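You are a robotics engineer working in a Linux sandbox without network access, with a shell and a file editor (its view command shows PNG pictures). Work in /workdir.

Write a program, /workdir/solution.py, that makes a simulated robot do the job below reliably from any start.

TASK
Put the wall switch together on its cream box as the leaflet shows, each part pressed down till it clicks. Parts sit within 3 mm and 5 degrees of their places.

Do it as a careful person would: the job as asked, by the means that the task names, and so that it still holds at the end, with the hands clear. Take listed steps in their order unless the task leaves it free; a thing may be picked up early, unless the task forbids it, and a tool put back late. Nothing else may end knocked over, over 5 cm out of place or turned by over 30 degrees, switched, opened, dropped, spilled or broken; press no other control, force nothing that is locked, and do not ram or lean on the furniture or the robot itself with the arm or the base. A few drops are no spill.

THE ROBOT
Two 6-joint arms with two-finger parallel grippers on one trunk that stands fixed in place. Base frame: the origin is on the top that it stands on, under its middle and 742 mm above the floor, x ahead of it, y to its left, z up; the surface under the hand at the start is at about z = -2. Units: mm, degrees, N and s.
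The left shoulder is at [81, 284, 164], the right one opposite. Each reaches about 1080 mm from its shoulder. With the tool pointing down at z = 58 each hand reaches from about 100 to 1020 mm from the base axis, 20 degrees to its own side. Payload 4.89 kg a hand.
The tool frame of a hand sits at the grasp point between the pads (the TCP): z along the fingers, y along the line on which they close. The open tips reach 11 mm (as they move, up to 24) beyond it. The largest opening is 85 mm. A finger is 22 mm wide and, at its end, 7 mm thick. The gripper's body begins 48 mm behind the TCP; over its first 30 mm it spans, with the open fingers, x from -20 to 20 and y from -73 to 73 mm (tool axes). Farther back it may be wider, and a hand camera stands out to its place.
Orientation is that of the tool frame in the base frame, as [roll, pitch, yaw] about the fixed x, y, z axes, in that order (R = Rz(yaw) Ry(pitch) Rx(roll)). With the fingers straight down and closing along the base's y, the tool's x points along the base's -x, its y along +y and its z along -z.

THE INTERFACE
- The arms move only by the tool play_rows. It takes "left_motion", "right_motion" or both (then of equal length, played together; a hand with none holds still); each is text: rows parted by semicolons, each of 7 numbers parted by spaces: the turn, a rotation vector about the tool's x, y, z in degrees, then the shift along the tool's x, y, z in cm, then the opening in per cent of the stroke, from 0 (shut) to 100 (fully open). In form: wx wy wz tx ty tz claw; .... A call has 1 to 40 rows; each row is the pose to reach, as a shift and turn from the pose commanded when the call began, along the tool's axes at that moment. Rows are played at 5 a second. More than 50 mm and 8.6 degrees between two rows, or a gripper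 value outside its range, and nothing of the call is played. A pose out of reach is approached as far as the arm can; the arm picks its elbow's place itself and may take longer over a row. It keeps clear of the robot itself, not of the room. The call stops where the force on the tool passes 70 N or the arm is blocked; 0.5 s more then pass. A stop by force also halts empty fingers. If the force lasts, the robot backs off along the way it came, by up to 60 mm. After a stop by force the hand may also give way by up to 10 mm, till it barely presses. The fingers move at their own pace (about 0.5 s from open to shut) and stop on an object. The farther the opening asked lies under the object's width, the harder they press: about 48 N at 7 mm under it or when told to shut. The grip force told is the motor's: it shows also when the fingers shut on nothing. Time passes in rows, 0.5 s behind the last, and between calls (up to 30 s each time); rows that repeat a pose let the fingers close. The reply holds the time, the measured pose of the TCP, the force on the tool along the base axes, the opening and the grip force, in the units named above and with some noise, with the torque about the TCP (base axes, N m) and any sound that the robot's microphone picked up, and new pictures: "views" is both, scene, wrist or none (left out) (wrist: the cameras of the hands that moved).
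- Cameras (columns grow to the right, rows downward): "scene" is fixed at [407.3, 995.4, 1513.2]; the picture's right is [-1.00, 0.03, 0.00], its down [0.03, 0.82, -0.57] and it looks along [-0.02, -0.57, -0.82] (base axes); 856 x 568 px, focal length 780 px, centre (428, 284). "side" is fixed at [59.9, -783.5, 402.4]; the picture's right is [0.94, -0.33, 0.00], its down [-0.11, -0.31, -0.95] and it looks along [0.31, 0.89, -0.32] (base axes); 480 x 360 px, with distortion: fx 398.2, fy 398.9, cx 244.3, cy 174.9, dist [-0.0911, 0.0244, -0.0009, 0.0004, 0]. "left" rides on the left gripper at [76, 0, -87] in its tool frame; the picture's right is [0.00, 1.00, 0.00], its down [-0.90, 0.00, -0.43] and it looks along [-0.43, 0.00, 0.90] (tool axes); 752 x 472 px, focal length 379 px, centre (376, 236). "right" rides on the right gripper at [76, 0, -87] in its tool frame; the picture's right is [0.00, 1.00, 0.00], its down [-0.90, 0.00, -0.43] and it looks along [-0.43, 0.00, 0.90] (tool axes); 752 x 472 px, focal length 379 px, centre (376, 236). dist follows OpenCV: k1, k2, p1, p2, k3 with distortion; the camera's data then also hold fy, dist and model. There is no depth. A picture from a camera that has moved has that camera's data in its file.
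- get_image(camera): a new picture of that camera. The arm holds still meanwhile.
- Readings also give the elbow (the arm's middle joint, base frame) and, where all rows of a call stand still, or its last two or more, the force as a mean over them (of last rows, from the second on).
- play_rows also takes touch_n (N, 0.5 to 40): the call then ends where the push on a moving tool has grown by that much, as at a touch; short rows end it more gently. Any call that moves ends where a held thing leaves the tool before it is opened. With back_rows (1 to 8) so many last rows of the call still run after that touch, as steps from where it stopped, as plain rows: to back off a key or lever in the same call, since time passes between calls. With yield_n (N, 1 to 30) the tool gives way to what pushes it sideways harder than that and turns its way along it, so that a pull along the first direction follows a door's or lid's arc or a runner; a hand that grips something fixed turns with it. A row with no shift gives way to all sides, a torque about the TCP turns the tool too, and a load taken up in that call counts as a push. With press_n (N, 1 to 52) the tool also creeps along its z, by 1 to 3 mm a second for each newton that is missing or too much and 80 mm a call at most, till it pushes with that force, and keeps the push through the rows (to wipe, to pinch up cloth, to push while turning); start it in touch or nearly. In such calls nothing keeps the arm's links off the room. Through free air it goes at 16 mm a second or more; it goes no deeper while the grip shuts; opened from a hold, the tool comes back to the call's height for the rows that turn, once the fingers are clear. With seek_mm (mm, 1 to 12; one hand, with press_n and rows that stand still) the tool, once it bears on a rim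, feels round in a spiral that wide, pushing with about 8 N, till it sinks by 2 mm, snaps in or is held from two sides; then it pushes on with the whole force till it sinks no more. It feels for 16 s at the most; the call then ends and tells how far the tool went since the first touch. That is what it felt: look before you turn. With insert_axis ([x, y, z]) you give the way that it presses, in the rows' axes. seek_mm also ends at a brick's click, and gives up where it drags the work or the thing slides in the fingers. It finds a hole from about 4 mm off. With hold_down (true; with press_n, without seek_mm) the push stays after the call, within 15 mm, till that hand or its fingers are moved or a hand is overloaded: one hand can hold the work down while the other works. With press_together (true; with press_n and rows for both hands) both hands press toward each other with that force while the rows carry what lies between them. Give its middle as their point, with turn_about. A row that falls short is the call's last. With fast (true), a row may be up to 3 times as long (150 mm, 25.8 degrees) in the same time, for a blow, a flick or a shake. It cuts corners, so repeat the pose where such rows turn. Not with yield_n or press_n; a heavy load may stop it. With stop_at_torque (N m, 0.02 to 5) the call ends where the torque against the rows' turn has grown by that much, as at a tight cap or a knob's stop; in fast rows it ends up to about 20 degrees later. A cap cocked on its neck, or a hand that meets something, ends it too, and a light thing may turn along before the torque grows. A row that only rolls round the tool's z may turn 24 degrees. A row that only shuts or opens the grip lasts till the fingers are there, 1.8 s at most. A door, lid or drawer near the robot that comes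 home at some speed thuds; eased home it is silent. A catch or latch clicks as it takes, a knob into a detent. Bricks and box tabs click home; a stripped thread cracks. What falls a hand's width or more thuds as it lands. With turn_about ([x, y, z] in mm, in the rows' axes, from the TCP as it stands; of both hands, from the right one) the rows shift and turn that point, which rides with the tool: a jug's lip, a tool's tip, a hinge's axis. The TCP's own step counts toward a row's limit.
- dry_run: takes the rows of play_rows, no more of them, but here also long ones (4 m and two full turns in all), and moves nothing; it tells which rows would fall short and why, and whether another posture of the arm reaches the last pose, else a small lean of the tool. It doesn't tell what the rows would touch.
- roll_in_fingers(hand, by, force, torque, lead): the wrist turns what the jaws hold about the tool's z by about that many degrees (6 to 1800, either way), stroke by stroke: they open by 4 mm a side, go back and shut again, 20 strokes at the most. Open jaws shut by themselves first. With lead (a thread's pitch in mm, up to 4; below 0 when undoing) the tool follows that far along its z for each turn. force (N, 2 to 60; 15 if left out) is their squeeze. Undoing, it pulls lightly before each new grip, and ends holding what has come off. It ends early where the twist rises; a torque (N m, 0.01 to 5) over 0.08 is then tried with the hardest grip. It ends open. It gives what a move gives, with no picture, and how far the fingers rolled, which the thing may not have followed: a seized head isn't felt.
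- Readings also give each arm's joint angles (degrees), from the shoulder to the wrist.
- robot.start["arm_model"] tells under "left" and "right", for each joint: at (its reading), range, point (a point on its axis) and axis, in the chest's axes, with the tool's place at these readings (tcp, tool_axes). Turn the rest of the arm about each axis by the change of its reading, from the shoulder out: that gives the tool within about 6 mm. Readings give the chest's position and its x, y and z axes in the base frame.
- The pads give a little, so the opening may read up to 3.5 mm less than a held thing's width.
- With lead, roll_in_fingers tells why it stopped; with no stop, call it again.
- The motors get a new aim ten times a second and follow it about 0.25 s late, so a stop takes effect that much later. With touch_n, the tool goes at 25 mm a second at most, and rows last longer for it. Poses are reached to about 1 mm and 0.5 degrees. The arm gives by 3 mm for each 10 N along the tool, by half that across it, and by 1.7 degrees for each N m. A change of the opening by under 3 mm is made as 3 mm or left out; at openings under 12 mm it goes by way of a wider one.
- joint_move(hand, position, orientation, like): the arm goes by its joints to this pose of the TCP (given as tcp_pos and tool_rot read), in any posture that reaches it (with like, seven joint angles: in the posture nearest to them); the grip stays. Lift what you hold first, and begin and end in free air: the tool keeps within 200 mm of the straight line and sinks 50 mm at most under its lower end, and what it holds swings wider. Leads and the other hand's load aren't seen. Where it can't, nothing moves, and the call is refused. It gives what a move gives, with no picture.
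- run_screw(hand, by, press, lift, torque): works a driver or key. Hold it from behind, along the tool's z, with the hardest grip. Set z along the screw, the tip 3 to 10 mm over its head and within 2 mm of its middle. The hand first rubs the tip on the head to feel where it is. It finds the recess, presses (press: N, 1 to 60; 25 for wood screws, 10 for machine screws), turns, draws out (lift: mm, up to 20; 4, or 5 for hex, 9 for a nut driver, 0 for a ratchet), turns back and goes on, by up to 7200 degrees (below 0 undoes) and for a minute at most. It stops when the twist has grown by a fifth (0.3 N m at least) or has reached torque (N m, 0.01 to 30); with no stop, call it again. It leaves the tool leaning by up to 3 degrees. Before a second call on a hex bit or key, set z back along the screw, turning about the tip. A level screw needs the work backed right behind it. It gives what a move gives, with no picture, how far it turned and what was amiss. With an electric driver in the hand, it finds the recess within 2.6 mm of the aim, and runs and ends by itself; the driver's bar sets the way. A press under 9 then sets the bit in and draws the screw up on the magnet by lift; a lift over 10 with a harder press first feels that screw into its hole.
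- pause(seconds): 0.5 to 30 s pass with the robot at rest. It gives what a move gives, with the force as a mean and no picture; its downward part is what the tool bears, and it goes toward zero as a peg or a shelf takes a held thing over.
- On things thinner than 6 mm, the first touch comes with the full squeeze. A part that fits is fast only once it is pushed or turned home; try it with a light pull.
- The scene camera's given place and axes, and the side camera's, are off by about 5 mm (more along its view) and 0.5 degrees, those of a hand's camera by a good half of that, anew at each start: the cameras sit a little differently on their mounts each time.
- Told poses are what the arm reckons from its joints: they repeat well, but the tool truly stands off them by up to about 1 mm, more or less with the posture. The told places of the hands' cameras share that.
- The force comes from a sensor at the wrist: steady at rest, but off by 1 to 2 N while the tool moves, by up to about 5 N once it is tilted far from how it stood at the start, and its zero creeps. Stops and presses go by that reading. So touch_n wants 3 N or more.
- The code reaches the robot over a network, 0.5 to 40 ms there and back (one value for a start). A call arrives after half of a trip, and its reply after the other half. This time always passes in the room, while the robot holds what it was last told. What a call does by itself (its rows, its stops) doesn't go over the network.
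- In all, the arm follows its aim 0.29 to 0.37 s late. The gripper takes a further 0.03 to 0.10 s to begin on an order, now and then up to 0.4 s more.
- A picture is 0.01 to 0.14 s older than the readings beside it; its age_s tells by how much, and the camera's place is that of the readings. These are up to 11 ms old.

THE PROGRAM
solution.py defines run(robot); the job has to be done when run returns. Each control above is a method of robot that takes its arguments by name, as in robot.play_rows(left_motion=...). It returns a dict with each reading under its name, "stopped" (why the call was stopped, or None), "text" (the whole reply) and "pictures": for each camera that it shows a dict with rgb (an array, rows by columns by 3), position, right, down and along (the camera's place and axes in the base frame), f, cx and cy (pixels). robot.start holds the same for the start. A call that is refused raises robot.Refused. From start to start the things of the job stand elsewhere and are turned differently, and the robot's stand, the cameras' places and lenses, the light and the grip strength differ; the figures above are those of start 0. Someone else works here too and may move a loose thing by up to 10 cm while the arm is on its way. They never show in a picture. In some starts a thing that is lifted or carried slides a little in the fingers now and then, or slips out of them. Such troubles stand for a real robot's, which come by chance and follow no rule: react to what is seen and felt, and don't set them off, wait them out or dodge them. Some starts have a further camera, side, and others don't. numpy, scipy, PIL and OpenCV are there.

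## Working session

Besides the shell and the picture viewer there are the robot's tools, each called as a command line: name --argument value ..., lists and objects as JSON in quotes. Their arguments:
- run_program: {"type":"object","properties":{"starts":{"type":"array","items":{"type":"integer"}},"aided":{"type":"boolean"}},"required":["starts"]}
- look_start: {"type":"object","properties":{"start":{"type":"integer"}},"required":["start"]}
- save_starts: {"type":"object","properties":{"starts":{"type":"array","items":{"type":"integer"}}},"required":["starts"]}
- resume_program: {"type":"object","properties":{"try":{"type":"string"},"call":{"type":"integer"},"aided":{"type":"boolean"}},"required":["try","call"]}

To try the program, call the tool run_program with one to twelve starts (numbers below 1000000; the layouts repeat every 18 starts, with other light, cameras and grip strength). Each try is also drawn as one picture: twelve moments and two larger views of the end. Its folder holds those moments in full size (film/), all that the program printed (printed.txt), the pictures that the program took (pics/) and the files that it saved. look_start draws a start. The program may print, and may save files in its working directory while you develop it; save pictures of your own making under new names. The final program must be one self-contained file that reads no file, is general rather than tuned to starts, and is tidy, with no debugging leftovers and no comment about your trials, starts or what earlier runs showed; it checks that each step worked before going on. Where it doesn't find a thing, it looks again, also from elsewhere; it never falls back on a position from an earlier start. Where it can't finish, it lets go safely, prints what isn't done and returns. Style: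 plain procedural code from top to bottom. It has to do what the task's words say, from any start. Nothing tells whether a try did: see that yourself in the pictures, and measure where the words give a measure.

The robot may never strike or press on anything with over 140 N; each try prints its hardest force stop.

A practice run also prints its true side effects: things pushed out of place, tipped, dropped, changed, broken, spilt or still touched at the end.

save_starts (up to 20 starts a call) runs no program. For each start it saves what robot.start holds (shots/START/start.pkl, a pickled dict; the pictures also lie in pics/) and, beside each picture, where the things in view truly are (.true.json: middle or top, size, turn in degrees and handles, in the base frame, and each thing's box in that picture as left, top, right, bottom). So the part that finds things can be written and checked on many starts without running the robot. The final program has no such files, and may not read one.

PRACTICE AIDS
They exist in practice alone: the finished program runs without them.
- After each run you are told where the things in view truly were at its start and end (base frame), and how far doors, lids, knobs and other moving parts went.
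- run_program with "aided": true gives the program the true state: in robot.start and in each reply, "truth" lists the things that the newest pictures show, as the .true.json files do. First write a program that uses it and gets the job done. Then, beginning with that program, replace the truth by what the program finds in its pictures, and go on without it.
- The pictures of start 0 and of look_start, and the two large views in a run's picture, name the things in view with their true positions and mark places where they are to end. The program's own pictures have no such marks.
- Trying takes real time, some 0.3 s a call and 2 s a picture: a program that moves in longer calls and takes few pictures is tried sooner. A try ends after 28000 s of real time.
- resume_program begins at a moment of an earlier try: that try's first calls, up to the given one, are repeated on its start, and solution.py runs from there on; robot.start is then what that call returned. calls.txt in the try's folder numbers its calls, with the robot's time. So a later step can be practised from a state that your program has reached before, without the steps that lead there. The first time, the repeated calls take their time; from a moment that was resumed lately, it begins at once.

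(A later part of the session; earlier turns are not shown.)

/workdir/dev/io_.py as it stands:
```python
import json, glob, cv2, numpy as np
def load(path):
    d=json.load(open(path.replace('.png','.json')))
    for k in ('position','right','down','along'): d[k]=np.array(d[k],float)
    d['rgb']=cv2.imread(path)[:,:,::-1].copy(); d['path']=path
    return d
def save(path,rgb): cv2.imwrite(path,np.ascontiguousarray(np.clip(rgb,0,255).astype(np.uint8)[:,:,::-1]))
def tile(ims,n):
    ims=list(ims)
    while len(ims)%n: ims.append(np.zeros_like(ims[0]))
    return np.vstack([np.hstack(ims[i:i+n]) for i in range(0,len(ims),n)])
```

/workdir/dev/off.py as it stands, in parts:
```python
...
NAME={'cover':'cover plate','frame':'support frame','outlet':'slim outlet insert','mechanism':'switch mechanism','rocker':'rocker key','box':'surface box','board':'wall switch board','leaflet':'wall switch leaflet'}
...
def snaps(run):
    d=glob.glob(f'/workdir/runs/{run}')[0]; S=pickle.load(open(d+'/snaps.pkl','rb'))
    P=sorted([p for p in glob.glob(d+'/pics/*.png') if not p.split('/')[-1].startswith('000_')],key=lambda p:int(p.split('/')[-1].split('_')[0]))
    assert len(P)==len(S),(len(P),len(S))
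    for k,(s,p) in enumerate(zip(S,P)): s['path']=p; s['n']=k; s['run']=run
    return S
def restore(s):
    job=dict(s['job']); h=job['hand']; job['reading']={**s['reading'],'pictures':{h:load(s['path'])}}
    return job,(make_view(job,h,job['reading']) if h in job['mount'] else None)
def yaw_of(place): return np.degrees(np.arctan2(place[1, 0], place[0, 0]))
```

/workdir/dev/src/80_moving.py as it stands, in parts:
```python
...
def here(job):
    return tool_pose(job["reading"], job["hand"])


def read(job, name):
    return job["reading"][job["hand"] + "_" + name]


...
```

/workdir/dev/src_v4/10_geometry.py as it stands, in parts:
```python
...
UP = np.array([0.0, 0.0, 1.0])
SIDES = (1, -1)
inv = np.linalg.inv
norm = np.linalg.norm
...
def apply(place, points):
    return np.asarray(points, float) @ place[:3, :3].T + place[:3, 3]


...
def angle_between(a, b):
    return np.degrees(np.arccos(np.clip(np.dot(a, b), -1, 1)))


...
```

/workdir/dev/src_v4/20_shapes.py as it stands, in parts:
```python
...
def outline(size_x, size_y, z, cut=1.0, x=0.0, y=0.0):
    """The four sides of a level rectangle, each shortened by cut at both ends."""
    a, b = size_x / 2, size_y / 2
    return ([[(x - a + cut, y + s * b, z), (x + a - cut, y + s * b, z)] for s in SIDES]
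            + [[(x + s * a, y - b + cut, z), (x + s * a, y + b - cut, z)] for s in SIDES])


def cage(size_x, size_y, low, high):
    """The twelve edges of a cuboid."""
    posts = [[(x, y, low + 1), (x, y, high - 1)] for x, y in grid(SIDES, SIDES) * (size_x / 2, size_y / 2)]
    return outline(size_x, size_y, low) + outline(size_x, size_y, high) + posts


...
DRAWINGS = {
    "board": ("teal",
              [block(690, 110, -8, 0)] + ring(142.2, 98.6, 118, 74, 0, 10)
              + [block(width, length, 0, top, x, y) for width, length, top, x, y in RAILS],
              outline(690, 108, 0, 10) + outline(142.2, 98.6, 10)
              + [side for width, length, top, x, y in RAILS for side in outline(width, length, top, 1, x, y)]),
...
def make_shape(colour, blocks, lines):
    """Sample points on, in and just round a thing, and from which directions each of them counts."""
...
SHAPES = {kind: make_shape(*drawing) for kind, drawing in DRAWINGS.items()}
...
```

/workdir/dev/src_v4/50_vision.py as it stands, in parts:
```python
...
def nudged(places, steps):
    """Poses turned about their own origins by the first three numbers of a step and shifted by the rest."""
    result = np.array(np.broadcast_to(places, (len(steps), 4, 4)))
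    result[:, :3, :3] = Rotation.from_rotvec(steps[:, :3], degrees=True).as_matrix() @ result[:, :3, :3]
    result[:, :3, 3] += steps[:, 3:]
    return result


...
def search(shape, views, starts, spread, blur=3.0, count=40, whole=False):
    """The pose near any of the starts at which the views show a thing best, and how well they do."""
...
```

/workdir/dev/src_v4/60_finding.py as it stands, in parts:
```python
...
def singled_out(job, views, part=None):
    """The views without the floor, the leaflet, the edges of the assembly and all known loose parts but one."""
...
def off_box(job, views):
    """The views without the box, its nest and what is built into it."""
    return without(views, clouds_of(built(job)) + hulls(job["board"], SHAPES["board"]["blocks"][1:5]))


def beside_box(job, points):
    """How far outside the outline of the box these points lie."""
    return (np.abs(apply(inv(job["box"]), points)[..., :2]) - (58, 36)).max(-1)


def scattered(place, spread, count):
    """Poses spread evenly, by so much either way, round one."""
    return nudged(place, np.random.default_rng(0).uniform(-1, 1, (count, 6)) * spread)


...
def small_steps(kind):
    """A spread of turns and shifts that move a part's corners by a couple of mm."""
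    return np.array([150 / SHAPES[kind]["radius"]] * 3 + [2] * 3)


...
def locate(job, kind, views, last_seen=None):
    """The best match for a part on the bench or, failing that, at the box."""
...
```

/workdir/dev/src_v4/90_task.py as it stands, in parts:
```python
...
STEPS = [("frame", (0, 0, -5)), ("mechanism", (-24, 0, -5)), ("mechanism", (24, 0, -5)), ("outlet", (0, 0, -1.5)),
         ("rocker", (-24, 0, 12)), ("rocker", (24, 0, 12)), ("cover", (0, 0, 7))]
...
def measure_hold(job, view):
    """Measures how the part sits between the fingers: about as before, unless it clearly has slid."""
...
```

```bash
cd /workdir && cat dev/src/90_task.py; cat dev/debug.py; cat dev/off.py; cat dev/inject2.py
```

```text
# ---------------------------------------------------------------- the job

# The leaflet's steps: each part with the place of its middle, from the middle of the box's top.
STEPS = [("frame", (0, 0, -5)), ("mechanism", (-24, 0, -5)), ("mechanism", (24, 0, -5)), ("outlet", (0, 0, -1.5)),
         ("rocker", (-24, 0, 12)), ("rocker", (24, 0, 12)), ("cover", (0, 0, 7))]
# Parts that are open in the middle are pressed elsewhere: at these offsets along the box, with these openings.
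PRESS_SPOTS = {"frame": [(12, 0), (-12, 0)], "cover": [(0, 47)]}


def get_ready(job):
    """Brings both hands, high up, to their own sides of the bench."""
    for job["hand"] in HANDS:
        play(job, [shifted(here(job), max(0, 330 - here(job)[2, 3]) * UP)])
    for job["hand"] in HANDS:
        travel(job, pose(at=(270, 330 * HANDS[job["hand"]], 340)) @ DOWN)
    use(job, "left")


def find_part(job, kind, seat):
    """A loose part of this kind, measured from close by with the hand that is to take it."""
    for attempt in range(16):
        job["lenience"] = min(0.02 * attempt, 0.18)
        parts = [part for part in job["loose"] if part["kind"] == kind]
        if not parts or (kind in missing(job) and attempt < 10):
            views = survey(job)
            if job["box"] is None:
                find_fixtures(job, views)
            review(job, views)
            if kind in missing(job):
                review(job, look_at(job, job["box"][:3, 3]))
            continue
        part = min(parts, key=lambda part: (beside_box(job, part["place"][:3, 3]) > 15, part["setbacks"] // 2,
                                            part["place"][2, 2] < 0.8))
        hold, last_seen = plan(job, part, part["place"], seat), part["place"][:3, 3]
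        use(job, hold["hand"] if hold else job["hand"])
        review(job, look_at(job, last_seen), part)
        if any(part is other for other in job["loose"]) and norm(part["place"][:3, 3] - last_seen) < 30:
            return part
        if kind in missing(job):
            review(job, look_at(job, last_seen, 300))
    raise LookupError("no %s is to be seen" % kind)


def pick_up(job, part, hold):
    """Takes a part in the planned way, after a last look that it still lies there."""
    use(job, hold["hand"])
    kind, tool, job["width"] = part["kind"], part["place"] @ hold["tool"], hold["opening"]
    travel(job, backed_off(tool, HOVER))
    views = singled_out(job, [glance(job)], part)
    place, score = search(SHAPES[kind], views, [part["place"]], small_steps(kind) / 4, 3, 1)
    if score < 0.5 * SURE[kind] or apart(place, part["place"])[0] > 4:
        raise RuntimeError("the %s is no longer where it was" % kind)
    feel_to(job, tool)
    if apart(here(job), tool)[0] > 3:
        rule_out(job, tool, "met something on its way to")
    set_width(job, hold["width"] - 9)
    job["held"] = {**hold, "part": part}
    check_hold(job)
    play(job, line(here(job), backed_off(tool, HOVER), 10))
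    check_hold(job)
    if beside_box(job, place[:3, 3]) < 10 and box_follows(job, tool):
        feel_to(job, tool)
        let_go(job, 4)
        rule_out(job, tool, "lifted the box along from")


def lay_down(job, place):
    """Sets the part in the hand down at a place, by touch."""
    tool = place @ job["held"]["tool"]
    travel(job, backed_off(tool, HOVER))
    unloaded = read(job, "ft_force")[2]
    if not feel_to(job, shifted(tool, 7 * UP)):
        feel_to(job, shifted(tool, -8 * UP), 1.5)
    check_hold(job)
    if here(job)[2, 3] > tool[2, 3] + 18:
        rule_out(job, tool, "met something on its way to")
    press(job, unloaded, 4)
    let_go(job, 6)


def measure_hold(job, view):
    """Measures how the part sits between the fingers: about as before, unless it clearly has slid."""
    hold, steps = job["held"], np.array([0, 1, 0, 0.8, 0.6, 0.8])
    shape, before = {**SHAPES[hold["part"]["kind"]], "colour": None}, inv(hold["tool"])
    views = [{**view, "place": inv(here(job)) @ view["place"]}]
    found = [search(shape, views, scattered(before, 2.5 * steps, 1000), steps, 2, 15)]
    for tip in (-11, 0, 11):
        slid = shifted(before, 4 * UP) @ pose((0, tip, 0))
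        found.append(search(shape, views, scattered(slid, (0, 6, 0, 8, 1.5, 8), 2500), steps, 3, 20))
    merits = [score * (130 - apart(place, before)[0] - apart(place, before)[1] ** 2 / 8) for place, score in found]
    hold["tool"] = inv(found[np.argmax(merits)][0])


def line_up(job, seat):
    """Brings the part in the hand exactly above its seat, going by pictures that show both."""
    hold, shape, views = job["held"], assembly(job), []
    kind = hold["part"]["kind"]
    free = shape["corners"][:, 2].max() - apply(seat, SHAPES[kind]["corners"])[:, 2].min()
    travel(job, shifted(job["box"] @ seat @ hold["tool"], HOVER * UP))
    for height in (free + 8, free + 2):
        view = glance(job)
        measure_hold(job, view)
        place = here(job) @ inv(hold["tool"])
        if kind == "outlet" and apart(right_way_round(kind, [view], place), place)[1] > 90:
            raise RuntimeError("the outlet is the wrong way round")
        views += without([view], clouds_of([(kind, place)]), 2)
        measure_box(job, views)
        goal = shifted(job["box"] @ seat @ hold["tool"], height * UP)
        feel_to(job, goal)
        check_hold(job)
        if here(job)[2, 3] > goal[2, 3] + 5:
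            raise RuntimeError("something is in the way of the %s" % kind)


def press_home(job, kind, seat):
    """Presses a part that lies in its seat with the fingertips till it clicks."""
    top = SHAPES[kind]["corners"][:, 2].max()
    for offset, width in PRESS_SPOTS.get(kind, [(0, 0)]) * 2:
        if clicked(job):
            break
        job["width"], solids = width, room_for(job)[0]
        tools = [job["box"] @ seat @ yawed(turn, (offset, 0, top + fingertip(width))) @ DOWN for turn in (0, 180)]
        tools = [tool for tool in tools if can_reach_in(job, solids, job["hand"], shifted(tool, 8 * UP), width, 0)]
        if tools:
            tool = min(tools, key=lambda tool: apart(tool, here(job))[1])
            travel(job, shifted(tool, 25 * UP))
            unloaded = read(job, "ft_force")[2]
            feel_to(job, shifted(tool, -3 * UP), 2)
            if here(job)[2, 3] < tool[2, 3] + 8:
                press(job, unloaded, 56, tool[2, 3] - 6)
            if width:
                set_width(job, width + 14)  # else the fingers cling to the modules between them
            play(job, line(here(job), shifted(tool, HOVER * UP), 15))


def set_in(job, seat):
    """Lowers the lined-up part, and feels for the opening if it lands on the rim. Tells whether it sank into place."""
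    tool, unloaded = job["box"] @ seat @ job["held"]["tool"], read(job, "ft_force")[2]
    feel_to(job, shifted(tool, -2 * UP), 1.5)
    for seek in (0, 2.5, 4):
        if seek:
            play(job, [here(job)] * 3, press_n=10, seek_mm=seek, insert_axis=(-here(job)[2, :3]).tolist())
        check_hold(job)
        if press(job, unloaded, 10) < tool[2, 3] + 4 or clicked(job):
            return True
    feel_to(job, shifted(here(job), 30 * UP))
    return False


def put_in(job):
    """Sets the part in the hand into its seat and presses it down till it clicks."""
    kind, seat = job["held"]["part"]["kind"], job["held"]["seat"]
    for _ in range(2):
        line_up(job, seat)
        if set_in(job, seat):
            break
    else:
        raise RuntimeError("the %s doesn't go into its place" % kind)
    let_go(job, 4)
    press_home(job, kind, seat)
    if not clicked(job):
        raise RuntimeError("the %s didn't click" % kind)


def lies_in(job, part, seat):
    """Whether a loose part has come to rest in its seat."""
    return any(max(apart(part["place"], job["box"] @ seat @ yawed(turn))) < 5 for turn in ways_round(part["kind"]))


def get_clear(job):
    """Takes the hand up into free air and lays down what it holds: where there is room, or else right below."""
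    with contextlib.suppress(RuntimeError):
        feel_to(job, backed_off(here(job), np.clip(150 - here(job)[2, 3], 1, HOVER)))
    hold = job["held"]
    if hold:
        places = free_places(job, hold["part"], pose(hold.get("via", pose())[:3, :3])) + [(200, hold["part"]["place"])]
        for place in itertools.islice(lay_downs(job, hold["part"], hold, places), 8):
            if job["held"]:
                with contextlib.suppress(RuntimeError):
                    lay_down(job, place)
    if job["held"]:
        with contextlib.suppress(RuntimeError):
            feel_to(job, shifted(here(job), (job["bench"] - here(job)[2, 3]) * UP))
        let_go(job, 6)


def advance(job, part, seat):
    """Takes a part one move nearer to its seat: into it, or else to where it lies better."""
    hold = plan(job, part, part["place"], seat)
    if hold is None:
        raise RuntimeError("there is no way to take hold of the %s" % part["kind"])
    pick_up(job, part, hold)
    if "seat" in hold:
        put_in(job)
    else:
        lay_down(job, hold["via"])


def install(job, kind, seat):
    """Works on a part of this kind till it has clicked into its seat, and starts anew after a setback."""
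    for attempt in range(15):
        part = None
        if attempt % 5 == 0:
            job["refused"] = {hand: [] for hand in HANDS}
        try:
            part = find_part(job, kind, seat)
            if lies_in(job, part, seat):
                press_home(job, kind, seat)
            if not clicked(job):
                advance(job, part, seat)
        except (RuntimeError, job["robot"].Refused) as setback:
            print("Trying again:", setback)
            if part:
                part["setbacks"] += 1
            get_clear(job)
            if part and part["setbacks"] == 4:
                forget(job, part)
        if clicked(job):
            job["done"].append((kind, seat))
            forget(job, part)
            return
    raise RuntimeError("too many setbacks with the " + kind)


def run(robot):
    job = {"robot": robot, "reading": robot.start, "hand": "left", "width": OPEN, "held": None, "latched": 0,
           "refused": {hand: [] for hand in HANDS}, "mount": {}, "colours": {}, "surveys": 0, "lenience": 0,
           "box": None, "loose": [], "done": []}
    try:
        get_ready(job)
        for kind, middle in STEPS:
            install(job, kind, pose(at=middle))
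            print("The %s clicked into place." % kind)
    except (RuntimeError, LookupError, robot.Refused) as trouble:
        print("Giving up: %s. Not put in: %s." % (trouble, ", ".join(kind for kind, _ in STEPS[len(job["done"]):])))
    get_clear(job)


# ======== dev-only logging
import pickle as _pk, time as _tm, copy as _cp, traceback as _tb
np.set_printoptions(precision=1, suppress=True, linewidth=220)
_D = {"snaps": [], "n": 0, "job": None, "log": open("log.txt", "w"), "where": []}
_NAME={'cover':'cover plate','frame':'support frame','outlet':'slim outlet insert','mechanism':'switch mechanism','rocker':'rocker key','box':'surface box'}
def yaw_of(place): return np.degrees(np.arctan2(place[1, 0], place[0, 0]))
def _log(*a): print(*a, file=_D["log"], flush=True)
def _fmt(T): return "%s y%.1f t%.1f" % (T[:3, 3], yaw_of(T), angle_between(T[:3, 2], UP))
_note = note
def note(job, reply):
    _note(job, reply); _D["job"] = job; _D["n"] += 1
    if not reply.get("pictures"):
        _log("    %6.1f %s" % (reply["clock"], "/".join(_D["where"][-2:])), job["hand"][0], read(job, "tcp_pos"), read(job, "tool_rot"), read(job, "ft_force"), read(job, "gripper_width"), read(job, "grasp_force"), reply.get("heard", ""), (reply["stopped"] or "")[-60:])
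_listen = listen
def listen(job, reply):
    if reply.get("heard"): _log("HEARD", repr(reply["heard"]), "in", sorted(reply)[:3] if "clock" not in reply or reply.get("pictures") else ""); _D.setdefault("sounds", []).append(reply["heard"])
    return _listen(job, reply)
_snap = snap
def snap(job):
    r = _snap(job)
    state = _cp.deepcopy({k: v for k, v in job.items() if k not in ("robot", "reading")})
    _D["snaps"].append(dict(where=list(_D["where"]), job=state, reading={k: v for k, v in r.items() if k != "pictures"}))
    _log("    PIC", len(_D["snaps"]) - 1)
    return r
def _wrap(name, after=None):
    f = globals()[name]
    def g(*a, **k):
        _D["where"].append(name); t = _tm.process_time()
        try: r = f(*a, **k)
        except Exception as e:
            if name in ("pick_up", "put_in", "lay_down", "find_part", "get_clear"): _log("FAIL", name, repr(e))
            raise
        finally: _D["where"].pop()
        if after: _log(name, after(r, *a, **k), "(%.1fs)" % (_tm.process_time() - t))
        return r
    globals()[name] = g
def _err(kind, T):
    L = [o for s in _D["snaps"][-1:] for o in s["reading"].get("truth", []) if o["name"] == _NAME.get(kind)]
    if not L: return ""
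    o = min(L, key=lambda o: norm(T[:3, 3] - o["centre"]))
    return " err %s tilt %s" % (T[:3, 3] - o["centre"], o["tilt"])
def _kind(shape): return next((k for k, s in SHAPES.items() if s["blocks"] is shape["blocks"]), "other")
for _n in "travel feel_to press set_width let_go look_at survey find_part pick_up lay_down line_up press_home set_in put_in get_clear review".split(): _wrap(_n)
_wrap("search", lambda r, shape, *a, **k: "%s %s %.2f %s%s" % (_D["where"][-1:], _kind(shape), r[1], _fmt(r[0]), _err(_kind(shape), r[0]) if "measure_hold" not in _D["where"] else ""))
_mh = measure_hold
def measure_hold(job, *a):
    b = inv(job["held"]["tool"]); _D["where"].append("measure_hold")
    try: r = _mh(job, *a)
    finally: _D["where"].pop()
    n = inv(job["held"]["tool"])
    _log("HOLD", job["held"]["part"]["kind"], "shift", n[:3, 3] - b[:3, 3], "turn", turn_of(n @ inv(b)))
    return r
_plan = plan
def plan(job, part, place, seat, *a):
    t = _tm.process_time(); h = _plan(job, part, place, seat, *a)
    if not a: _log("PLAN", part["kind"], _fmt(place), h and (h["hand"], float(h["width"]), round(h["opening"]), round(lean_of(place @ h["tool"])), round(h["flaw"]), str(h["tool"][:3, 3]), _fmt(h["via"]) if "via" in h else "final"), "(%.1fs)" % (_tm.process_time() - t))
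    return h
_press = press
def press(job, unloaded, most, *c):
    z = _press(job, unloaded, most, *c)
    if "put_in" in _D["where"] or "press_home" in _D["where"]:
        kind, at = STEPS[len(job["done"])]; seat = job["box"] @ pose(at=at)
        goal = (seat @ job["held"]["tool"])[2, 3] if job["held"] else seat[2, 3] + SHAPES[kind]["corners"][:, 2].max() + fingertip(0)
        _log("PRESS", kind, "held" if job["held"] else "shut", most, "proud %.1f" % (z - goal), "clicks", job["latched"])
    return z
_let_go = let_go
def let_go(job, *a):
    if 0:
        _D["where"].append("seated"); snap(job); _D["where"].pop()
    return _let_go(job, *a)
_EXTRA = True
_run = run
def run(robot):
    t = _tm.time()
    try: _run(robot)
    except Exception: _log(_tb.format_exc()); print(_tb.format_exc()[-600:])
    job = _D["job"]
    try:
        if _EXTRA and job["box"] is not None and not job["held"]: _D["where"].append("end"); look_at(job, job["box"][:3, 3])
    except Exception: pass
    try:
        T = {}
        for s in _D["snaps"][-2:]:
            for o in s["reading"].get("truth", []): T[o["name"], tuple(np.round(np.array(o["centre"]) / 5))] = o
        B = next(o for o in T.values() if o["name"] == "surface box"); M = inv(yawed(B["yaw"], B["centre"])); good = 0
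        for kind, at in STEPS:
            L = [o for o in T.values() if o["name"] == _NAME[kind] and norm(apply(M, o["centre"]) - at - 18 * UP) < 2.2]
            period = 360 if kind == "outlet" else 180
            good += any(abs((o["yaw"] - B["yaw"] + period / 2) % period - period / 2) < 3 for o in L)
        print("VERDICT %d/7 in place, latched %d" % (good, job["latched"]), [s for s in _D["sounds"] if s != "snap"])
    except Exception as e: print("no verdict", repr(e))
    _pk.dump(_D["snaps"], open("snaps.pkl", "wb"))
    print("clock %.0f real %.0f cpu %.0f calls %d pics %d" % (job["reading"]["clock"], _tm.time() - t, _tm.process_time(), _D["n"], len(_D["snaps"])))
import sys,os,time,pickle,glob; sys.path.insert(0,'/workdir/dev')
from io_ import *
import surv
for f in sorted(glob.glob('/workdir/dev/src/*.py')): exec(compile(open(f).read(),f,'exec'))
np.set_printoptions(precision=2,suppress=True,linewidth=200)
def overlay(view,shape,place,out=300,g=.8,half=None,text=''):
    seen=inv(view['place'])@place; P=shape['edges'][:,0]; ok=~ray_hits(P,inv(seen)[:3,3]-P,shape['blocks'],-.6); U=pixels(view,apply(seen,P))
    u=(U.min(0)+U.max(0))/2
    if half is None: half=(U.max(0)-U.min(0)).max()/2*1.2+6
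    s=out/(2*half); M=np.array([[s,0,out/2-s*u[0]],[0,s,out/2-s*u[1]]])
    img=view['image'].copy(); img[view['free']==0]*=(.8,.8,1.2)
    im=(255*(np.clip(cv2.warpAffine(img,M,(out,out),flags=cv2.INTER_CUBIC),0,255)/255.)**g).astype(np.uint8)
    for q in U[ok]: cv2.circle(im,tuple(np.round((M[:,:2]@q+M[:,2])*16).astype(int)),10,(255,0,0),-1,cv2.LINE_AA,4)
    cv2.putText(im,text,(3,14),0,.5,(0,0,0),3); cv2.putText(im,text,(3,14),0,.5,(255,255,0),1)
    return im
def fake_reading(d,w=85.2):
    h=d['hand']; T=surv.camT(d)@inv(surv.MOUNT[h]); q=arm_inverse(h,T)
    return {'pictures':{h:d},h+'_tool_rot':Rotation.from_matrix(T[:3,:3]).as_euler('xyz',degrees=True),h+'_tcp_pos':T[:3,3],h+'_gripper_width':w,h+'_joint angles':np.insert(q,2,0),OTHER[h]+'_joint angles':np.insert([25,-38,88,50,90,25],2,0)}
NAME={'cover':'cover plate','frame':'support frame','outlet':'slim outlet insert','mechanism':'switch mechanism','rocker':'rocker key','box':'surface box','board':'wall switch board','leaflet':'wall switch leaflet'}
def bestview(V,p):
    def sc(v):
        Q=apply(inv(v['place']),p[:3,3]); u=pixels(v,Q); return -norm(Q)+1000*float(sample(cv2.erode(v['free'],np.ones((15,15))),u[None,None])[0,0])
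    return max(V,key=sc)
def snaps(run):
    d=glob.glob(f'/workdir/runs/{run}')[0]; S=pickle.load(open(d+'/snaps.pkl','rb'))
    P=sorted([p for p in glob.glob(d+'/pics/*.png') if not p.split('/')[-1].startswith('000_')],key=lambda p:int(p.split('/')[-1].split('_')[0]))
    assert len(P)==len(S),(len(P),len(S))
    for k,(s,p) in enumerate(zip(S,P)): s['path']=p; s['n']=k; s['run']=run
    return S
def restore(s):
    job=dict(s['job']); h=job['hand']; job['reading']={**s['reading'],'pictures':{h:load(s['path'])}}
    return job,(make_view(job,h,job['reading']) if h in job['mount'] else None)
def yaw_of(place): return np.degrees(np.arctan2(place[1, 0], place[0, 0]))

# ======== dev-only: lets each part go just above its seat
_R = {}
_set_in = set_in
def set_in(job, seat):
    R = _R.setdefault("r", np.random.default_rng(int(abs(job["robot"].start["left_tcp_pos"][0]) * 10 + job["bench"] * 1000 + 50000)))
    n = _R[len(job["done"])] = _R.get(len(job["done"]), 0) + 1
    if n <= 1:
        dz = R.choice([-10, -6, 0, 0, 6, 15]); feel_to(job, shifted(here(job), dz * UP + R.normal(size=3) * (1, 1, 0) * (dz > 0)), 3)
        w = job["width"]; set_width(job, w + 15); _log("DROP", job["held"]["part"]["kind"], dz)
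        play(job, [shifted(here(job), 30 * UP)] * 2)
        set_width(job, w); check_hold(job)
    return _set_in(job, seat)
```

```bash
cd /workdir && cat dev/t_hold.py; echo ------; cat dev/t_hold2.py; echo ------; cat dev/t_loc.py; echo -----; cat dev/lg.sh; ls runs | tr '\n' ' '; du -sh runs; free -m
```

```text
exec(open('/workdir/dev/off.py').read())
np.set_printoptions(precision=1)
for run in sys.argv[1:]:
    S=snaps(run); first=None
    for k,s in enumerate(S):
        if not('line_up' in s['where']): continue
        job,v=restore(s); h=job['held']; kind=h['part']['kind']
        if 'line_up' not in S[k-1]['where']: first=h['tool'].copy(); print(f"\n{s['n']:3d} {kind[:3]} {job['hand'][0]}",end=' ')
        h['tool']=first.copy(); measure_hold(job,v); n,b=inv(h['tool']),inv(first)
        sc=rate({**SHAPES[kind],'colour':None},layered([v],None,1.),(here(job)@n)[None])[0]
        print('|',n[:3,3]-b[:3,3],turn_of(n@inv(b)),'%.2f'%sc,end='')
        if 'seated' in s['where']:
            vv=without([v],clouds_of([(kind,here(job)@n)]),2); box=search(assembly(job),vv,scattered(job['box'],(0,0,1.5,3,3,2),500),(0,0,.3,1,1,1),3,10)[0]
            R=inv(box)@here(job)@n; print('\n      SEATED',R[:3,3]-STEPS[len(job['done'])][1],turn_of(R if R[0,0]>0 else R@yawed(180)),'toolx',(inv(box)@here(job))[:2,0].round(),end='')
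------
exec(open('/workdir/dev/off.py').read())
np.set_printoptions(precision=1)
import collections
res=collections.defaultdict(list); R=np.random.default_rng(0)
for run in sys.argv[1:]:
    S=snaps(run)
    for k,s in enumerate(S):
        if not('line_up' in s['where']) or 'line_up' in S[k-1]['where']: continue
        job,v=restore(s); h=job['held']; kind=h['part']['kind']; b=inv(h['tool'])
        measure_hold(job,v); ref=inv(h['tool'])
        if sum(apart(ref,b))>7: print('moved',run,k,kind,ref[:3,3]-b[:3,3],turn_of(ref@inv(b))[1].round())
        for rep in range(2):
            d=R.uniform((0,-15,0,-4,0,-9),(0,15,0,4,0,0)); h['tool']=inv(nudged(ref,d[None])[0]); measure_hold(job,v); n=inv(h['tool'])
            e=np.array([*(n[:3,3]-ref[:3,3]),turn_of(n@inv(ref))[1]]); res[kind].append(e)
            if abs(e).max()>4.5: print('BAD',run,k,kind,d[[3,5,1]],e)
for k,v in res.items(): print(k,len(v),np.median(np.abs(v),0),np.percentile(np.abs(v),90,0))
------
exec(open('/workdir/dev/off.py').read())
np.set_printoptions(precision=1)
# t_loc.py RUN:kind:n,n ...   locate offline
ims=[]
for a in sys.argv[1:]:
    run,kind,ns=a.split(':'); S=snaps(run); J=[restore(S[int(n)]) for n in ns.split(',')]; job=J[-1][0]; V=[v for _,v in J]
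    P=[p for p in job['loose'] if p['kind']==kind]; part=min(P,key=lambda p:norm(p['place'][:3,3]-here(job)[:3,3])) if P and kind not in missing(job) else None
    t=time.process_time(); own=singled_out(job,V,part); p,sc=locate(job,kind,own,part and part['place'])
    L=[o for j,_ in J for o in j['reading'].get('truth',[]) if o['name']==NAME[kind]]
    print(a,'%.2f'%sc,p[:3,3],round(angle_between(p[:3,2],UP)),{(*o['centre'],o['tilt']) for o in L},'%.1fs'%(time.process_time()-t))
    ims+=[overlay(v,SHAPES[kind],p,260,half=80 if kind not in('frame','cover') else None,text='%s %.2f'%(a[4:],sc)) for v in own]
save('dev/m1.png',tile(ims,min(6,len(ims))))
-----
#!/bin/bash
# lg.sh RUN pattern before after  (first match)
grep -m1 -B$3 -A$4 -E "$2" /workdir/runs/$1/log.txt | sed -E 's/^ +//; s/, / /g; s/ose now lies on.*/TOUCH/; s/np.float64//g; s/ +/ /g' | cut -c1-${5:-140}
002_start0 003_start0 004_start0 005_start0 005_start1 005_start2 005_start3 005_start4 005_start5 005_start6 005_start7 005_start8 006_start10 006_start11 006_start12 006_start13 006_start14 006_start15 006_start16 006_start17 006_start9 007_start15 008_start15 009_start15 010_start15 010_start2 011_start15 012_start18 012_start19 012_start21 012_start22 012_start25 012_start27 012_start34 012_start35 013_start18 014_start18 015_start21 016_start0 016_start1 017_start21 017_start23 017_start24 017_start26 017_start28 017_start29 017_start30 017_start31 017_start32 017_start34 018_start29 018_start36 018_start37 018_start38 018_start39 018_start40 019_start41 019_start42 019_start43 019_start44 019_start45 019_start46 019_start47 019_start48 019_start49 019_start50 019_start51 019_start52 020_start29 020_start36 020_start37 020_start38 020_start39 020_start40 021_start53 021_start54 021_start55 021_start56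 021_start57 021_start58 021_start59 021_start60 021_start61 021_start62 021_start63 021_start68 022_start54 022_start63 023_start38 023_start42 023_start49 023_start63 024_start63 025_start20 025_start33 025_start49 025_start64 025_start65 025_start66 3.5G	runs
               total        used        free      shared  buff/cache   available
Mem:            3984         326        3520          13         373        3658
Swap:              0           0           0
```

```bash
cd /workdir && cat > dev/t_rock.py <<'EOF'
exec(open('/workdir/dev/off.py').read())
np.set_printoptions(precision=1)
# t_rock.py variant : close-look accuracy for rockers on the bench
var=sys.argv[1]
c,b,l=DRAWINGS['rocker']
if var=='nostem':
    l=cage(22,44.8,-.7,5.2)+outline(20.1,43.1,6.5)+[side for s in SIDES for side in outline(8,1.4,6.5,.4,y=16*s)]
    DRAWINGS['rocker']=(c,b,l); SHAPES['rocker']=make_shape(c,b,l)
res=[]
for d in sorted(glob.glob('/workdir/runs/01[79]_*')+glob.glob('/workdir/runs/02[035]_*')):
    run=d.split('/')[-1]
    try: S=snaps(run)
    except Exception: continue
    for k,s in enumerate(S):
        if not(s['where'][-1:]==['pick_up'] and 'look_at' in S[k-1]['where'] and 'look_at' in S[k-2]['where']): continue
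        if STEPS[len(s['job']['done'])][0]!='rocker': continue
        J=[restore(S[n]) for n in (k-2,k-1)]; job=J[-1][0]; V=[v for _,v in J]
        tcp=here({**s['job'],'reading':s['reading']})[:3,3]
        P=[p for p in job['loose'] if p['kind']=='rocker']
        if not P: continue
        part=min(P,key=lambda p:norm(p['place'][:2,3]-tcp[:2]))
        L=[o for j,_ in J for o in j['reading'].get('truth',[]) if o['name']==NAME['rocker']]
        if not L: continue
        o=min(L,key=lambda o:norm(part['place'][:3,3]-o['centre']))
        if beside_box(job,np.array(o['centre'],float))<30: continue
        p,sc=locate(job,'rocker',singled_out(job,V,part),part['place'])
        r=(run,k,sc,p[:3,3]-o['centre'],angle_between(p[:3,2],UP),o['tilt'],(yaw_of(p)-o['yaw']+90)%180-90); res.append(r)
pickle.dump(res,open(f'/tmp/rock_{var}.pkl','wb'))
EOF
export OMP_NUM_THREADS=1; (time python dev/t_rock.py stem) 2>&1 | tail -5 & python dev/t_rock.py nostem; wait
python - <<'EOF'
import pickle,numpy as np
np.set_printoptions(precision=1,suppress=True)
A,B=[pickle.load(open(f'/tmp/rock_{v}.pkl','rb')) for v in ('stem','nostem')]
for R in (A,B):
    E=np.array([[*r[3],r[4]-r[5],r[6],r[2]*10] for r in R]); print(len(R),'mean',E.mean(0),'med|.|',np.median(abs(E),0),'p90',np.percentile(abs(E),90,0),'max',abs(E).max(0))
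for a,b in zip(A,B):
    if max(abs(a[4]-a[5]),abs(b[4]-b[5]))>3.5: print(a[0],a[1],'true',a[5],'| stem %.2f %.1f'%(a[2],a[4]),a[3],'| no %.2f %.1f'%(b[2],b[4]),b[3])
EOF
```

```text
real	3m49.997s
user	3m47.414s
sys	0m0.410s
94 mean [ 0.2  0.   0.5  1.5 -0.6  7.3] med|.| [0.3 0.4 0.5 1.  0.3 7.3] p90 [1.  1.  1.5 3.7 0.8 7.7] max [ 1.8  2.3  2.4 19.2 37.3  8. ]
94 mean [ 0.1 -0.   0.2  1.5  0.2  7.4] med|.| [0.4 0.4 0.5 1.  0.3 7.5] p90 [1.  1.  1.1 2.4 0.8 7.9] max [ 1.5  1.9  2.  20.  44.2  8.1]
017_start30 37 true 0 | stem 0.70 11.4 [0.6 1.6 2.4] | no 0.71 1.2 [ 0.5  0.7 -0.5]
017_start32 42 true 0 | stem 0.70 4.8 [-0.4  1.1  0.7] | no 0.71 4.9 [-0.4  1.1  0.7]
019_start43 37 true 0 | stem 0.69 9.3 [-0.1 -0.4  0.5] | no 0.75 2.1 [-0.2 -0.5 -0.6]
019_start51 43 true 0 | stem 0.61 9.9 [0.2 0.3 0.3] | no 0.64 1.1 [ 0.  -0.2  0.6]
020_start36 83 true 100 | stem 0.61 96.0 [ 0.2 -0.1  0.2] | no 0.60 99.7 [ 0.5 -0.3 -0.9]
020_start36 86 true 90 | stem 0.58 91.4 [ 1.3 -0.3  0.1] | no 0.56 94.3 [ 0.6 -0.1  0.4]
020_start36 94 true 0 | stem 0.71 4.2 [ 0.8 -0.9  0.4] | no 0.79 5.2 [ 0.9 -0.8 -0.4]
023_start42 104 true 90 | stem 0.57 78.0 [1.8 2.3 0.5] | no 0.64 90.7 [ 0.6 -0.   0.2]
023_start49 110 true 0 | stem 0.71 4.8 [-0.1 -1.4  1.4] | no 0.78 1.7 [-0.2 -1.5 -0.6]
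025_start20 70 true 0 | stem 0.72 1.5 [0.8 1.  1.3] | no 0.78 10.6 [1.  1.1 0.6]
025_start64 70 true 0 | stem 0.69 19.2 [ 0.3  1.4 -0.5] | no 0.68 20.0 [ 0.   1.9 -1.3]
025_start66 63 true 0 | stem 0.69 14.3 [-0.9 -0.6  2.3] | no 0.69 2.4 [-0.8  0.1  0.8]
```

```bash
cd /workdir && cat > dev/t_level.py <<'EOF'
exec(open('/workdir/dev/off.py').read())
np.set_printoptions(precision=1)
# t_level.py half : free fit vs level fit of close looks
half=int(sys.argv[1])
c,b,l=DRAWINGS['rocker']; STEM=SHAPES['rocker']
l=cage(22,44.8,-.7,5.2)+outline(20.1,43.1,6.5)+[side for s in SIDES for side in outline(8,1.4,6.5,.4,y=16*s)]
NOSTEM=make_shape(c,b,l)
def levelled(place):
    axis=np.abs(place[2,:3]).argmax(); up=place[:3,axis]*np.sign(place[2,axis])
    turn=np.cross(up,UP); return nudged(place,np.array([[*(turn/(norm(turn)+1e-9)*angle_between(up,UP)),0,0,0]]))[0]
res=[]
for d in sorted(glob.glob('/workdir/runs/01[79]_*')+glob.glob('/workdir/runs/02[035]_*'))[half::2]:
    run=d.split('/')[-1]
    try: S=snaps(run)
    except Exception: continue
    for k,s in enumerate(S):
        if not(s['where'][-1:]==['pick_up'] and 'look_at' in S[k-1]['where'] and 'look_at' in S[k-2]['where']): continue
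        kind=STEPS[len(s['job']['done'])][0]
        J=[restore(S[n]) for n in (k-2,k-1)]; job=J[-1][0]; V=[v for _,v in J]
        tcp=here({**s['job'],'reading':s['reading']})[:3,3]
        P=[p for p in job['loose'] if p['kind']==kind]
        if not P: continue
        part=min(P,key=lambda p:norm(p['place'][:2,3]-tcp[:2]))
        L=[o for j,_ in J for o in j['reading'].get('truth',[]) if o['name']==NAME[kind]]
        if not L: continue
        o=min(L,key=lambda o:norm(part['place'][:3,3]-o['centre']))
        if beside_box(job,np.array(o['centre'],float))<20: continue
        own=singled_out(job,V,part); bare=off_box(job,own)
        for var in (['stem','nostem'] if kind=='rocker' else ['']):
            SHAPES['rocker']=STEM if var=='stem' else NOSTEM; shape=SHAPES[kind]
            p,sc=locate(job,kind,own,part['place'])
            st=small_steps(kind)*(0,0,1,1,1,1)
            q,sq=search(shape,bare,scattered(levelled(p),st,200),st/2,2,5,True)
            res.append(dict(run=run,k=k,kind=kind+var,p=p,sc=sc,q=q,sq=sq,o=o,bench=job['bench'],board=job['board']))
pickle.dump(res,open(f'/tmp/level_{half}.pkl','wb'))
EOF
export OMP_NUM_THREADS=1; python dev/t_level.py 0 & python dev/t_level.py 1; wait
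```

```text
Still running in the background as job /tmp/bash_jobs.1000/45629c5e6dee (pid 21816).
```

```bash
cd /workdir && cat > /tmp/a.py <<'EOF'
exec(open('/workdir/dev/off.py').read())
np.set_printoptions(precision=1,suppress=True)
R=sum([pickle.load(open(f'/tmp/level_{v}.pkl','rb')) for v in (0,1)],[])
off=lambda t: abs((t+45)%90-45)
for kind in ['frame','cover','mechanism','outlet','rockerstem','rockernostem']:
    L=[r for r in R if r['kind']==kind]; lev=[r for r in L if off(r['o']['tilt'])<1.5]; til=[r for r in L if off(r['o']['tilt'])>=1.5]
    d=np.array([r['sq']-r['sc'] for r in lev])*100
    print('==',kind,len(lev),'level-free x100 pct',np.percentile(d,[0,2,10,50,90]))
    for n,key in (('free','p'),('level','q')):
        E=np.array([[*(r[key][:3,3]-r['o']['centre']),angle_between(r[key][:3,2],UP)-r['o']['tilt']] for r in lev]); print('  ',n,'mean',E.mean(0),'p90',np.percentile(abs(E),90,0),'max',abs(E).max(0))
    print('   tilted:',' '.join('%d>%.0f:%+.0f'%(r['o']['tilt'],angle_between(r['p'][:3,2],UP),100*(r['sq']-r['sc'])) for r in sorted(til,key=lambda r:off(r['o']['tilt']))))
    print('   false:',' '.join('%s/%d %d>%.0f:%+.0f'%(r['run'],r['k'],r['o']['tilt'],np.degrees(np.arccos(abs(r['p'][2,:3]).max())),100*(r['sq']-r['sc'])) for r in lev if np.degrees(np.arccos(abs(r['p'][2,:3]).max()))>3))
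EOF
python /tmp/a.py
```

```text
== frame 24 level-free x100 pct [-1.4 -1.3 -0.6 -0.   0.1]
   free mean [0.2 0.1 0.2 0.5] p90 [0.8 0.7 0.9 0.9] max [1.6 1.2 0.9 1.5]
   level mean [0.2 0.1 0.3 0. ] p90 [0.8 0.7 0.9 0. ] max [1.7 1.2 1.  0. ]
   tilted: 6>6:-14 6>6:-14 8>8:-15 9>8:-17 9>9:-18 9>9:-19 9>9:-19 10>9:-16 11>10:-22 11>11:-22 11>10:-22 11>10:-18
   false: 
== cover 7 level-free x100 pct [-0.9 -0.8 -0.5 -0.1  0.1]
   free mean [ 0.2 -0.4 -0.6  0.3] p90 [0.8 1.2 0.8 0.5] max [0.9 1.6 1.1 0.6]
   level mean [ 0.2 -0.4 -0.5  0. ] p90 [0.8 1.2 0.8 0. ] max [0.9 1.6 0.9 0. ]
   tilted: 3>3:-10 3>4:-15 3>3:-15 4>4:-5 4>3:-2 4>4:-8 4>4:-10 4>3:-9 4>4:-4 4>4:-5 4>4:-4 5>5:-13 5>5:-10 6>5:-15 7>7:-17 7>7:-20 7>7:-14 7>7:-13 7>7:-16 7>7:-21 7>7:-22 7>7:-12 7>7:-13 8>9:-13 8>7:-5 8>8:-14 8>8:-8 8>8:-14 10>10:-20 10>10:-17 10>10:-14 10>10:-25 12>12:-18 13>13:-29 13>13:-30
   false: 
== mechanism 142 level-free x100 pct [-25.   -4.9  -1.7  -0.2   0.5]
   free mean [ 0.2 -0.1  0.1  0.9] p90 [1.1 1.2 1.1 2.3] max [ 1.8  4.2  2.7 20.1]
   level mean [ 0.1 -0.1  0.1  0. ] p90 [0.9 1.  1.1 0. ] max [1.5 2.  3.  0. ]
   tilted: 92>95:-14 83>84:-18 82>84:-17 82>84:-13 82>84:-15 82>84:-11 82>84:-17 82>85:-11 82>83:-12 82>83:-20 99>98:-20 81>82:-17 81>81:-18 81>83:-15 99>102:-17 101>100:-18 101>101:-18 101>100:-17 102>101:-15 78>77:-18 106>104:-16 108>109:-23 108>110:-24 109>109:-14 109>108:-14 71>70:-19 71>70:-20 71>70:-13 114>117:-25 114>116:-26 114>113:-21 64>61:-23
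   false: 019_start51/22 90>5:-1 020_start29/39 0>3:-3 020_start37/16 90>9:-1 023_start38/39 0>4:-4 023_start38/48 0>5:-0 023_start49/44 0>4:-5 025_start20/48 0>20:-1 020_start38/21 0>6:+6 020_start38/40 0>4:-1 020_start38/48 0>4:-3 020_start40/39 90>30:-25
== outlet 77 level-free x100 pct [-17.4  -6.5  -3.7  -0.3   0.9]
   free mean [ 0.2 -0.   0.5 -0. ] p90 [1.2 1.3 1.2 2.8] max [2.8 2.2 3.9 7.9]
   level mean [ 0.1 -0.   0.4  0. ] p90 [1.  1.3 1.1 0. ] max [3.1 2.  2.  1. ]
   tilted: 88>90:-11 88>90:-16 88>89:-14 86>88:-20 102>102:-14 102>101:-16 77>76:-24 77>75:-21 77>77:-19 106>104:-22
   false: 017_start32/32 0>4:-1 019_start41/29 90>9:-6 020_start29/52 89>21:-17 020_start37/64 0>4:-3 020_start37/71 90>3:-2 023_start38/53 90>5:-3 023_start49/65 0>3:-1 017_start23/29 90>8:-1 020_start38/68 90>3:-2
== rockerstem 85 level-free x100 pct [-2.  -1.8 -0.9  0.   0.4]
   free mean [ 0.1 -0.   0.5  1.7] p90 [1.  1.1 1.5 3.6] max [ 1.8  2.3  2.4 19.2]
   level mean [ 0.2 -0.   0.5  0. ] p90 [0.9 0.9 1.3 0. ] max [4.3 3.  1.7 0. ]
   tilted: 100>96:-12 22>23:-16 22>21:-10 22>22:-17 22>22:-16 157>157:-10 24>24:-18 24>24:-15 147>147:-9 41>42:-22 41>41:-16
   false: 017_start30/37 0>11:-1 017_start32/42 0>5:-2 019_start43/37 0>9:-1 019_start51/43 0>10:+2 023_start49/110 0>5:-0 020_start36/94 0>4:-1 023_start42/104 90>12:-2 025_start64/70 0>19:+1 025_start66/63 0>14:-0
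== rockernostem 85 level-free x100 pct [-8.6 -6.8 -4.5 -0.2  0.4]
   free mean [ 0.1 -0.   0.2  1.7] p90 [0.9 1.  1.  2.5] max [ 1.5  1.9  2.  20. ]
   level mean [ 0.1 -0.1  0.5  0. ] p90 [0.9 0.9 1.3 0. ] max [1.5 1.6 1.8 0. ]
   tilted: 100>100:-11 22>22:-17 22>21:-10 22>22:-18 22>22:-21 157>157:-12 24>24:-18 24>23:-20 147>146:-8 41>42:-20 41>40:-18
   false: 017_start32/42 0>5:-2 025_start20/70 0>11:-5 025_start49/60 0>3:-4 020_start36/86 90>6:+0 020_start36/94 0>5:-9 025_start64/70 0>20:+2
```

```bash
cd /workdir && cat > dev/t_hold3.py <<'EOF'
exec(open('/workdir/dev/off.py').read())
np.set_printoptions(precision=1)
var=sys.argv[1]
c,b,l=DRAWINGS['rocker']
if var=='nostem':
    l=cage(22,44.8,-.7,5.2)+outline(20.1,43.1,6.5)+[side for s in SIDES for side in outline(8,1.4,6.5,.4,y=16*s)]
    SHAPES['rocker']=make_shape(c,b,l)
res=[]
for d in sorted(glob.glob('/workdir/runs/01[79]_*')+glob.glob('/workdir/runs/02[035]_*')):
    run=d.split('/')[-1]
    try: S=snaps(run)
    except Exception: continue
    for k,s in enumerate(S):
        if not('line_up' in s['where']) or s['job']['held']['part']['kind']!='rocker': continue
        job,v=restore(s); h=job['held']
        if 'line_up' not in S[k-1]['where']: cur=h['tool'].copy(); first=cur; n=0
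        h['tool']=cur; measure_hold(job,v); cur=h['tool']
        L=[o for o in job['reading'].get('truth',[]) if o['name']==NAME['rocker']]
        p=here(job)@inv(cur)
        if L:
            o=min(L,key=lambda o:norm(p[:3,3]-o['centre'])); t=apply(inv(here(job)),o['centre'])
            res.append(dict(run=run,k=k,n=n,plan=inv(first)[:3,3]-t,e=inv(cur)[:3,3]-t,tilt=angle_between(p[:3,2],UP),tilt0=angle_between((here(job)@inv(first))[:3,2],UP),true=o['tilt'],at=t))
        n+=1
pickle.dump(res,open(f'/tmp/hold_{var}.pkl','wb'))
EOF
export OMP_NUM_THREADS=1; python dev/t_hold3.py stem & python dev/t_hold3.py nostem; wait
cat > /tmp/b.py <<'EOF'
import pickle,numpy as np,sys
np.set_printoptions(precision=1,suppress=True)
for v in sys.argv[1:]:
    R=[r for r in pickle.load(open(f'/tmp/hold_{v}.pkl','rb')) if abs(r['plan']).max()<15]
    E=np.array([[*r['plan'],r['tilt0']-r['true']] for r in R if r['n']==0]); print(v,'plan',len(E),'mean',E.mean(0),'sd',E.std(0),'max',abs(E).max(0))
    for n in range(4):
        E=np.array([[*r['e'],r['tilt']-r['true']] for r in R if r['n']==n])
        if len(E): print('  n',n,len(E),'mean',E.mean(0),'sd',E.std(0),'max',abs(E).max(0))
EOF
python /tmp/b.py stem nostem
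```

```text
stem plan 87 mean [-0.3  0.  -0.6 -1.5] sd [0.6 0.4 1.1 2.5] max [ 1.8  0.9  3.6 18.7]
  n 0 87 mean [-0.4  0.1 -0.5 -0.2] sd [0.9 0.5 0.9 2.2] max [ 3.5  1.4  5.1 15.9]
  n 1 87 mean [-0.1 -0.  -0.6 -0.9] sd [0.7 0.5 0.9 1.9] max [ 1.9  1.8  3.5 14.7]
  n 2 5 mean [ 0.1  0.3 -1.1 -0.6] sd [1.4 0.7 1.7 1.8] max [2.7 1.7 4.3 4. ]
  n 3 5 mean [ 0.3  0.3 -1.5 -0.6] sd [1.8 0.6 2.4 1.9] max [3.2 1.3 6.1 2.8]
nostem plan 87 mean [-0.3  0.  -0.6 -1.5] sd [0.6 0.4 1.1 2.5] max [ 1.8  0.9  3.6 18.7]
  n 0 87 mean [-0.7  0.1 -0.2 -0.4] sd [1.  0.5 0.7 2.3] max [ 7.5  1.4  2.1 18.3]
  n 1 87 mean [-0.3 -0.  -0.5 -0.9] sd [0.7 0.5 0.8 1.6] max [ 4.   1.2  2.8 12.2]
  n 2 5 mean [-0.6  0.2 -0.2 -0.1] sd [0.5 0.5 0.3 1.3] max [1.4 1.  0.6 2.2]
  n 3 5 mean [-0.8  0.1 -0.1 -0.7] sd [0.6 0.3 0.4 1.6] max [1.3 0.5 0.8 2.7]
```

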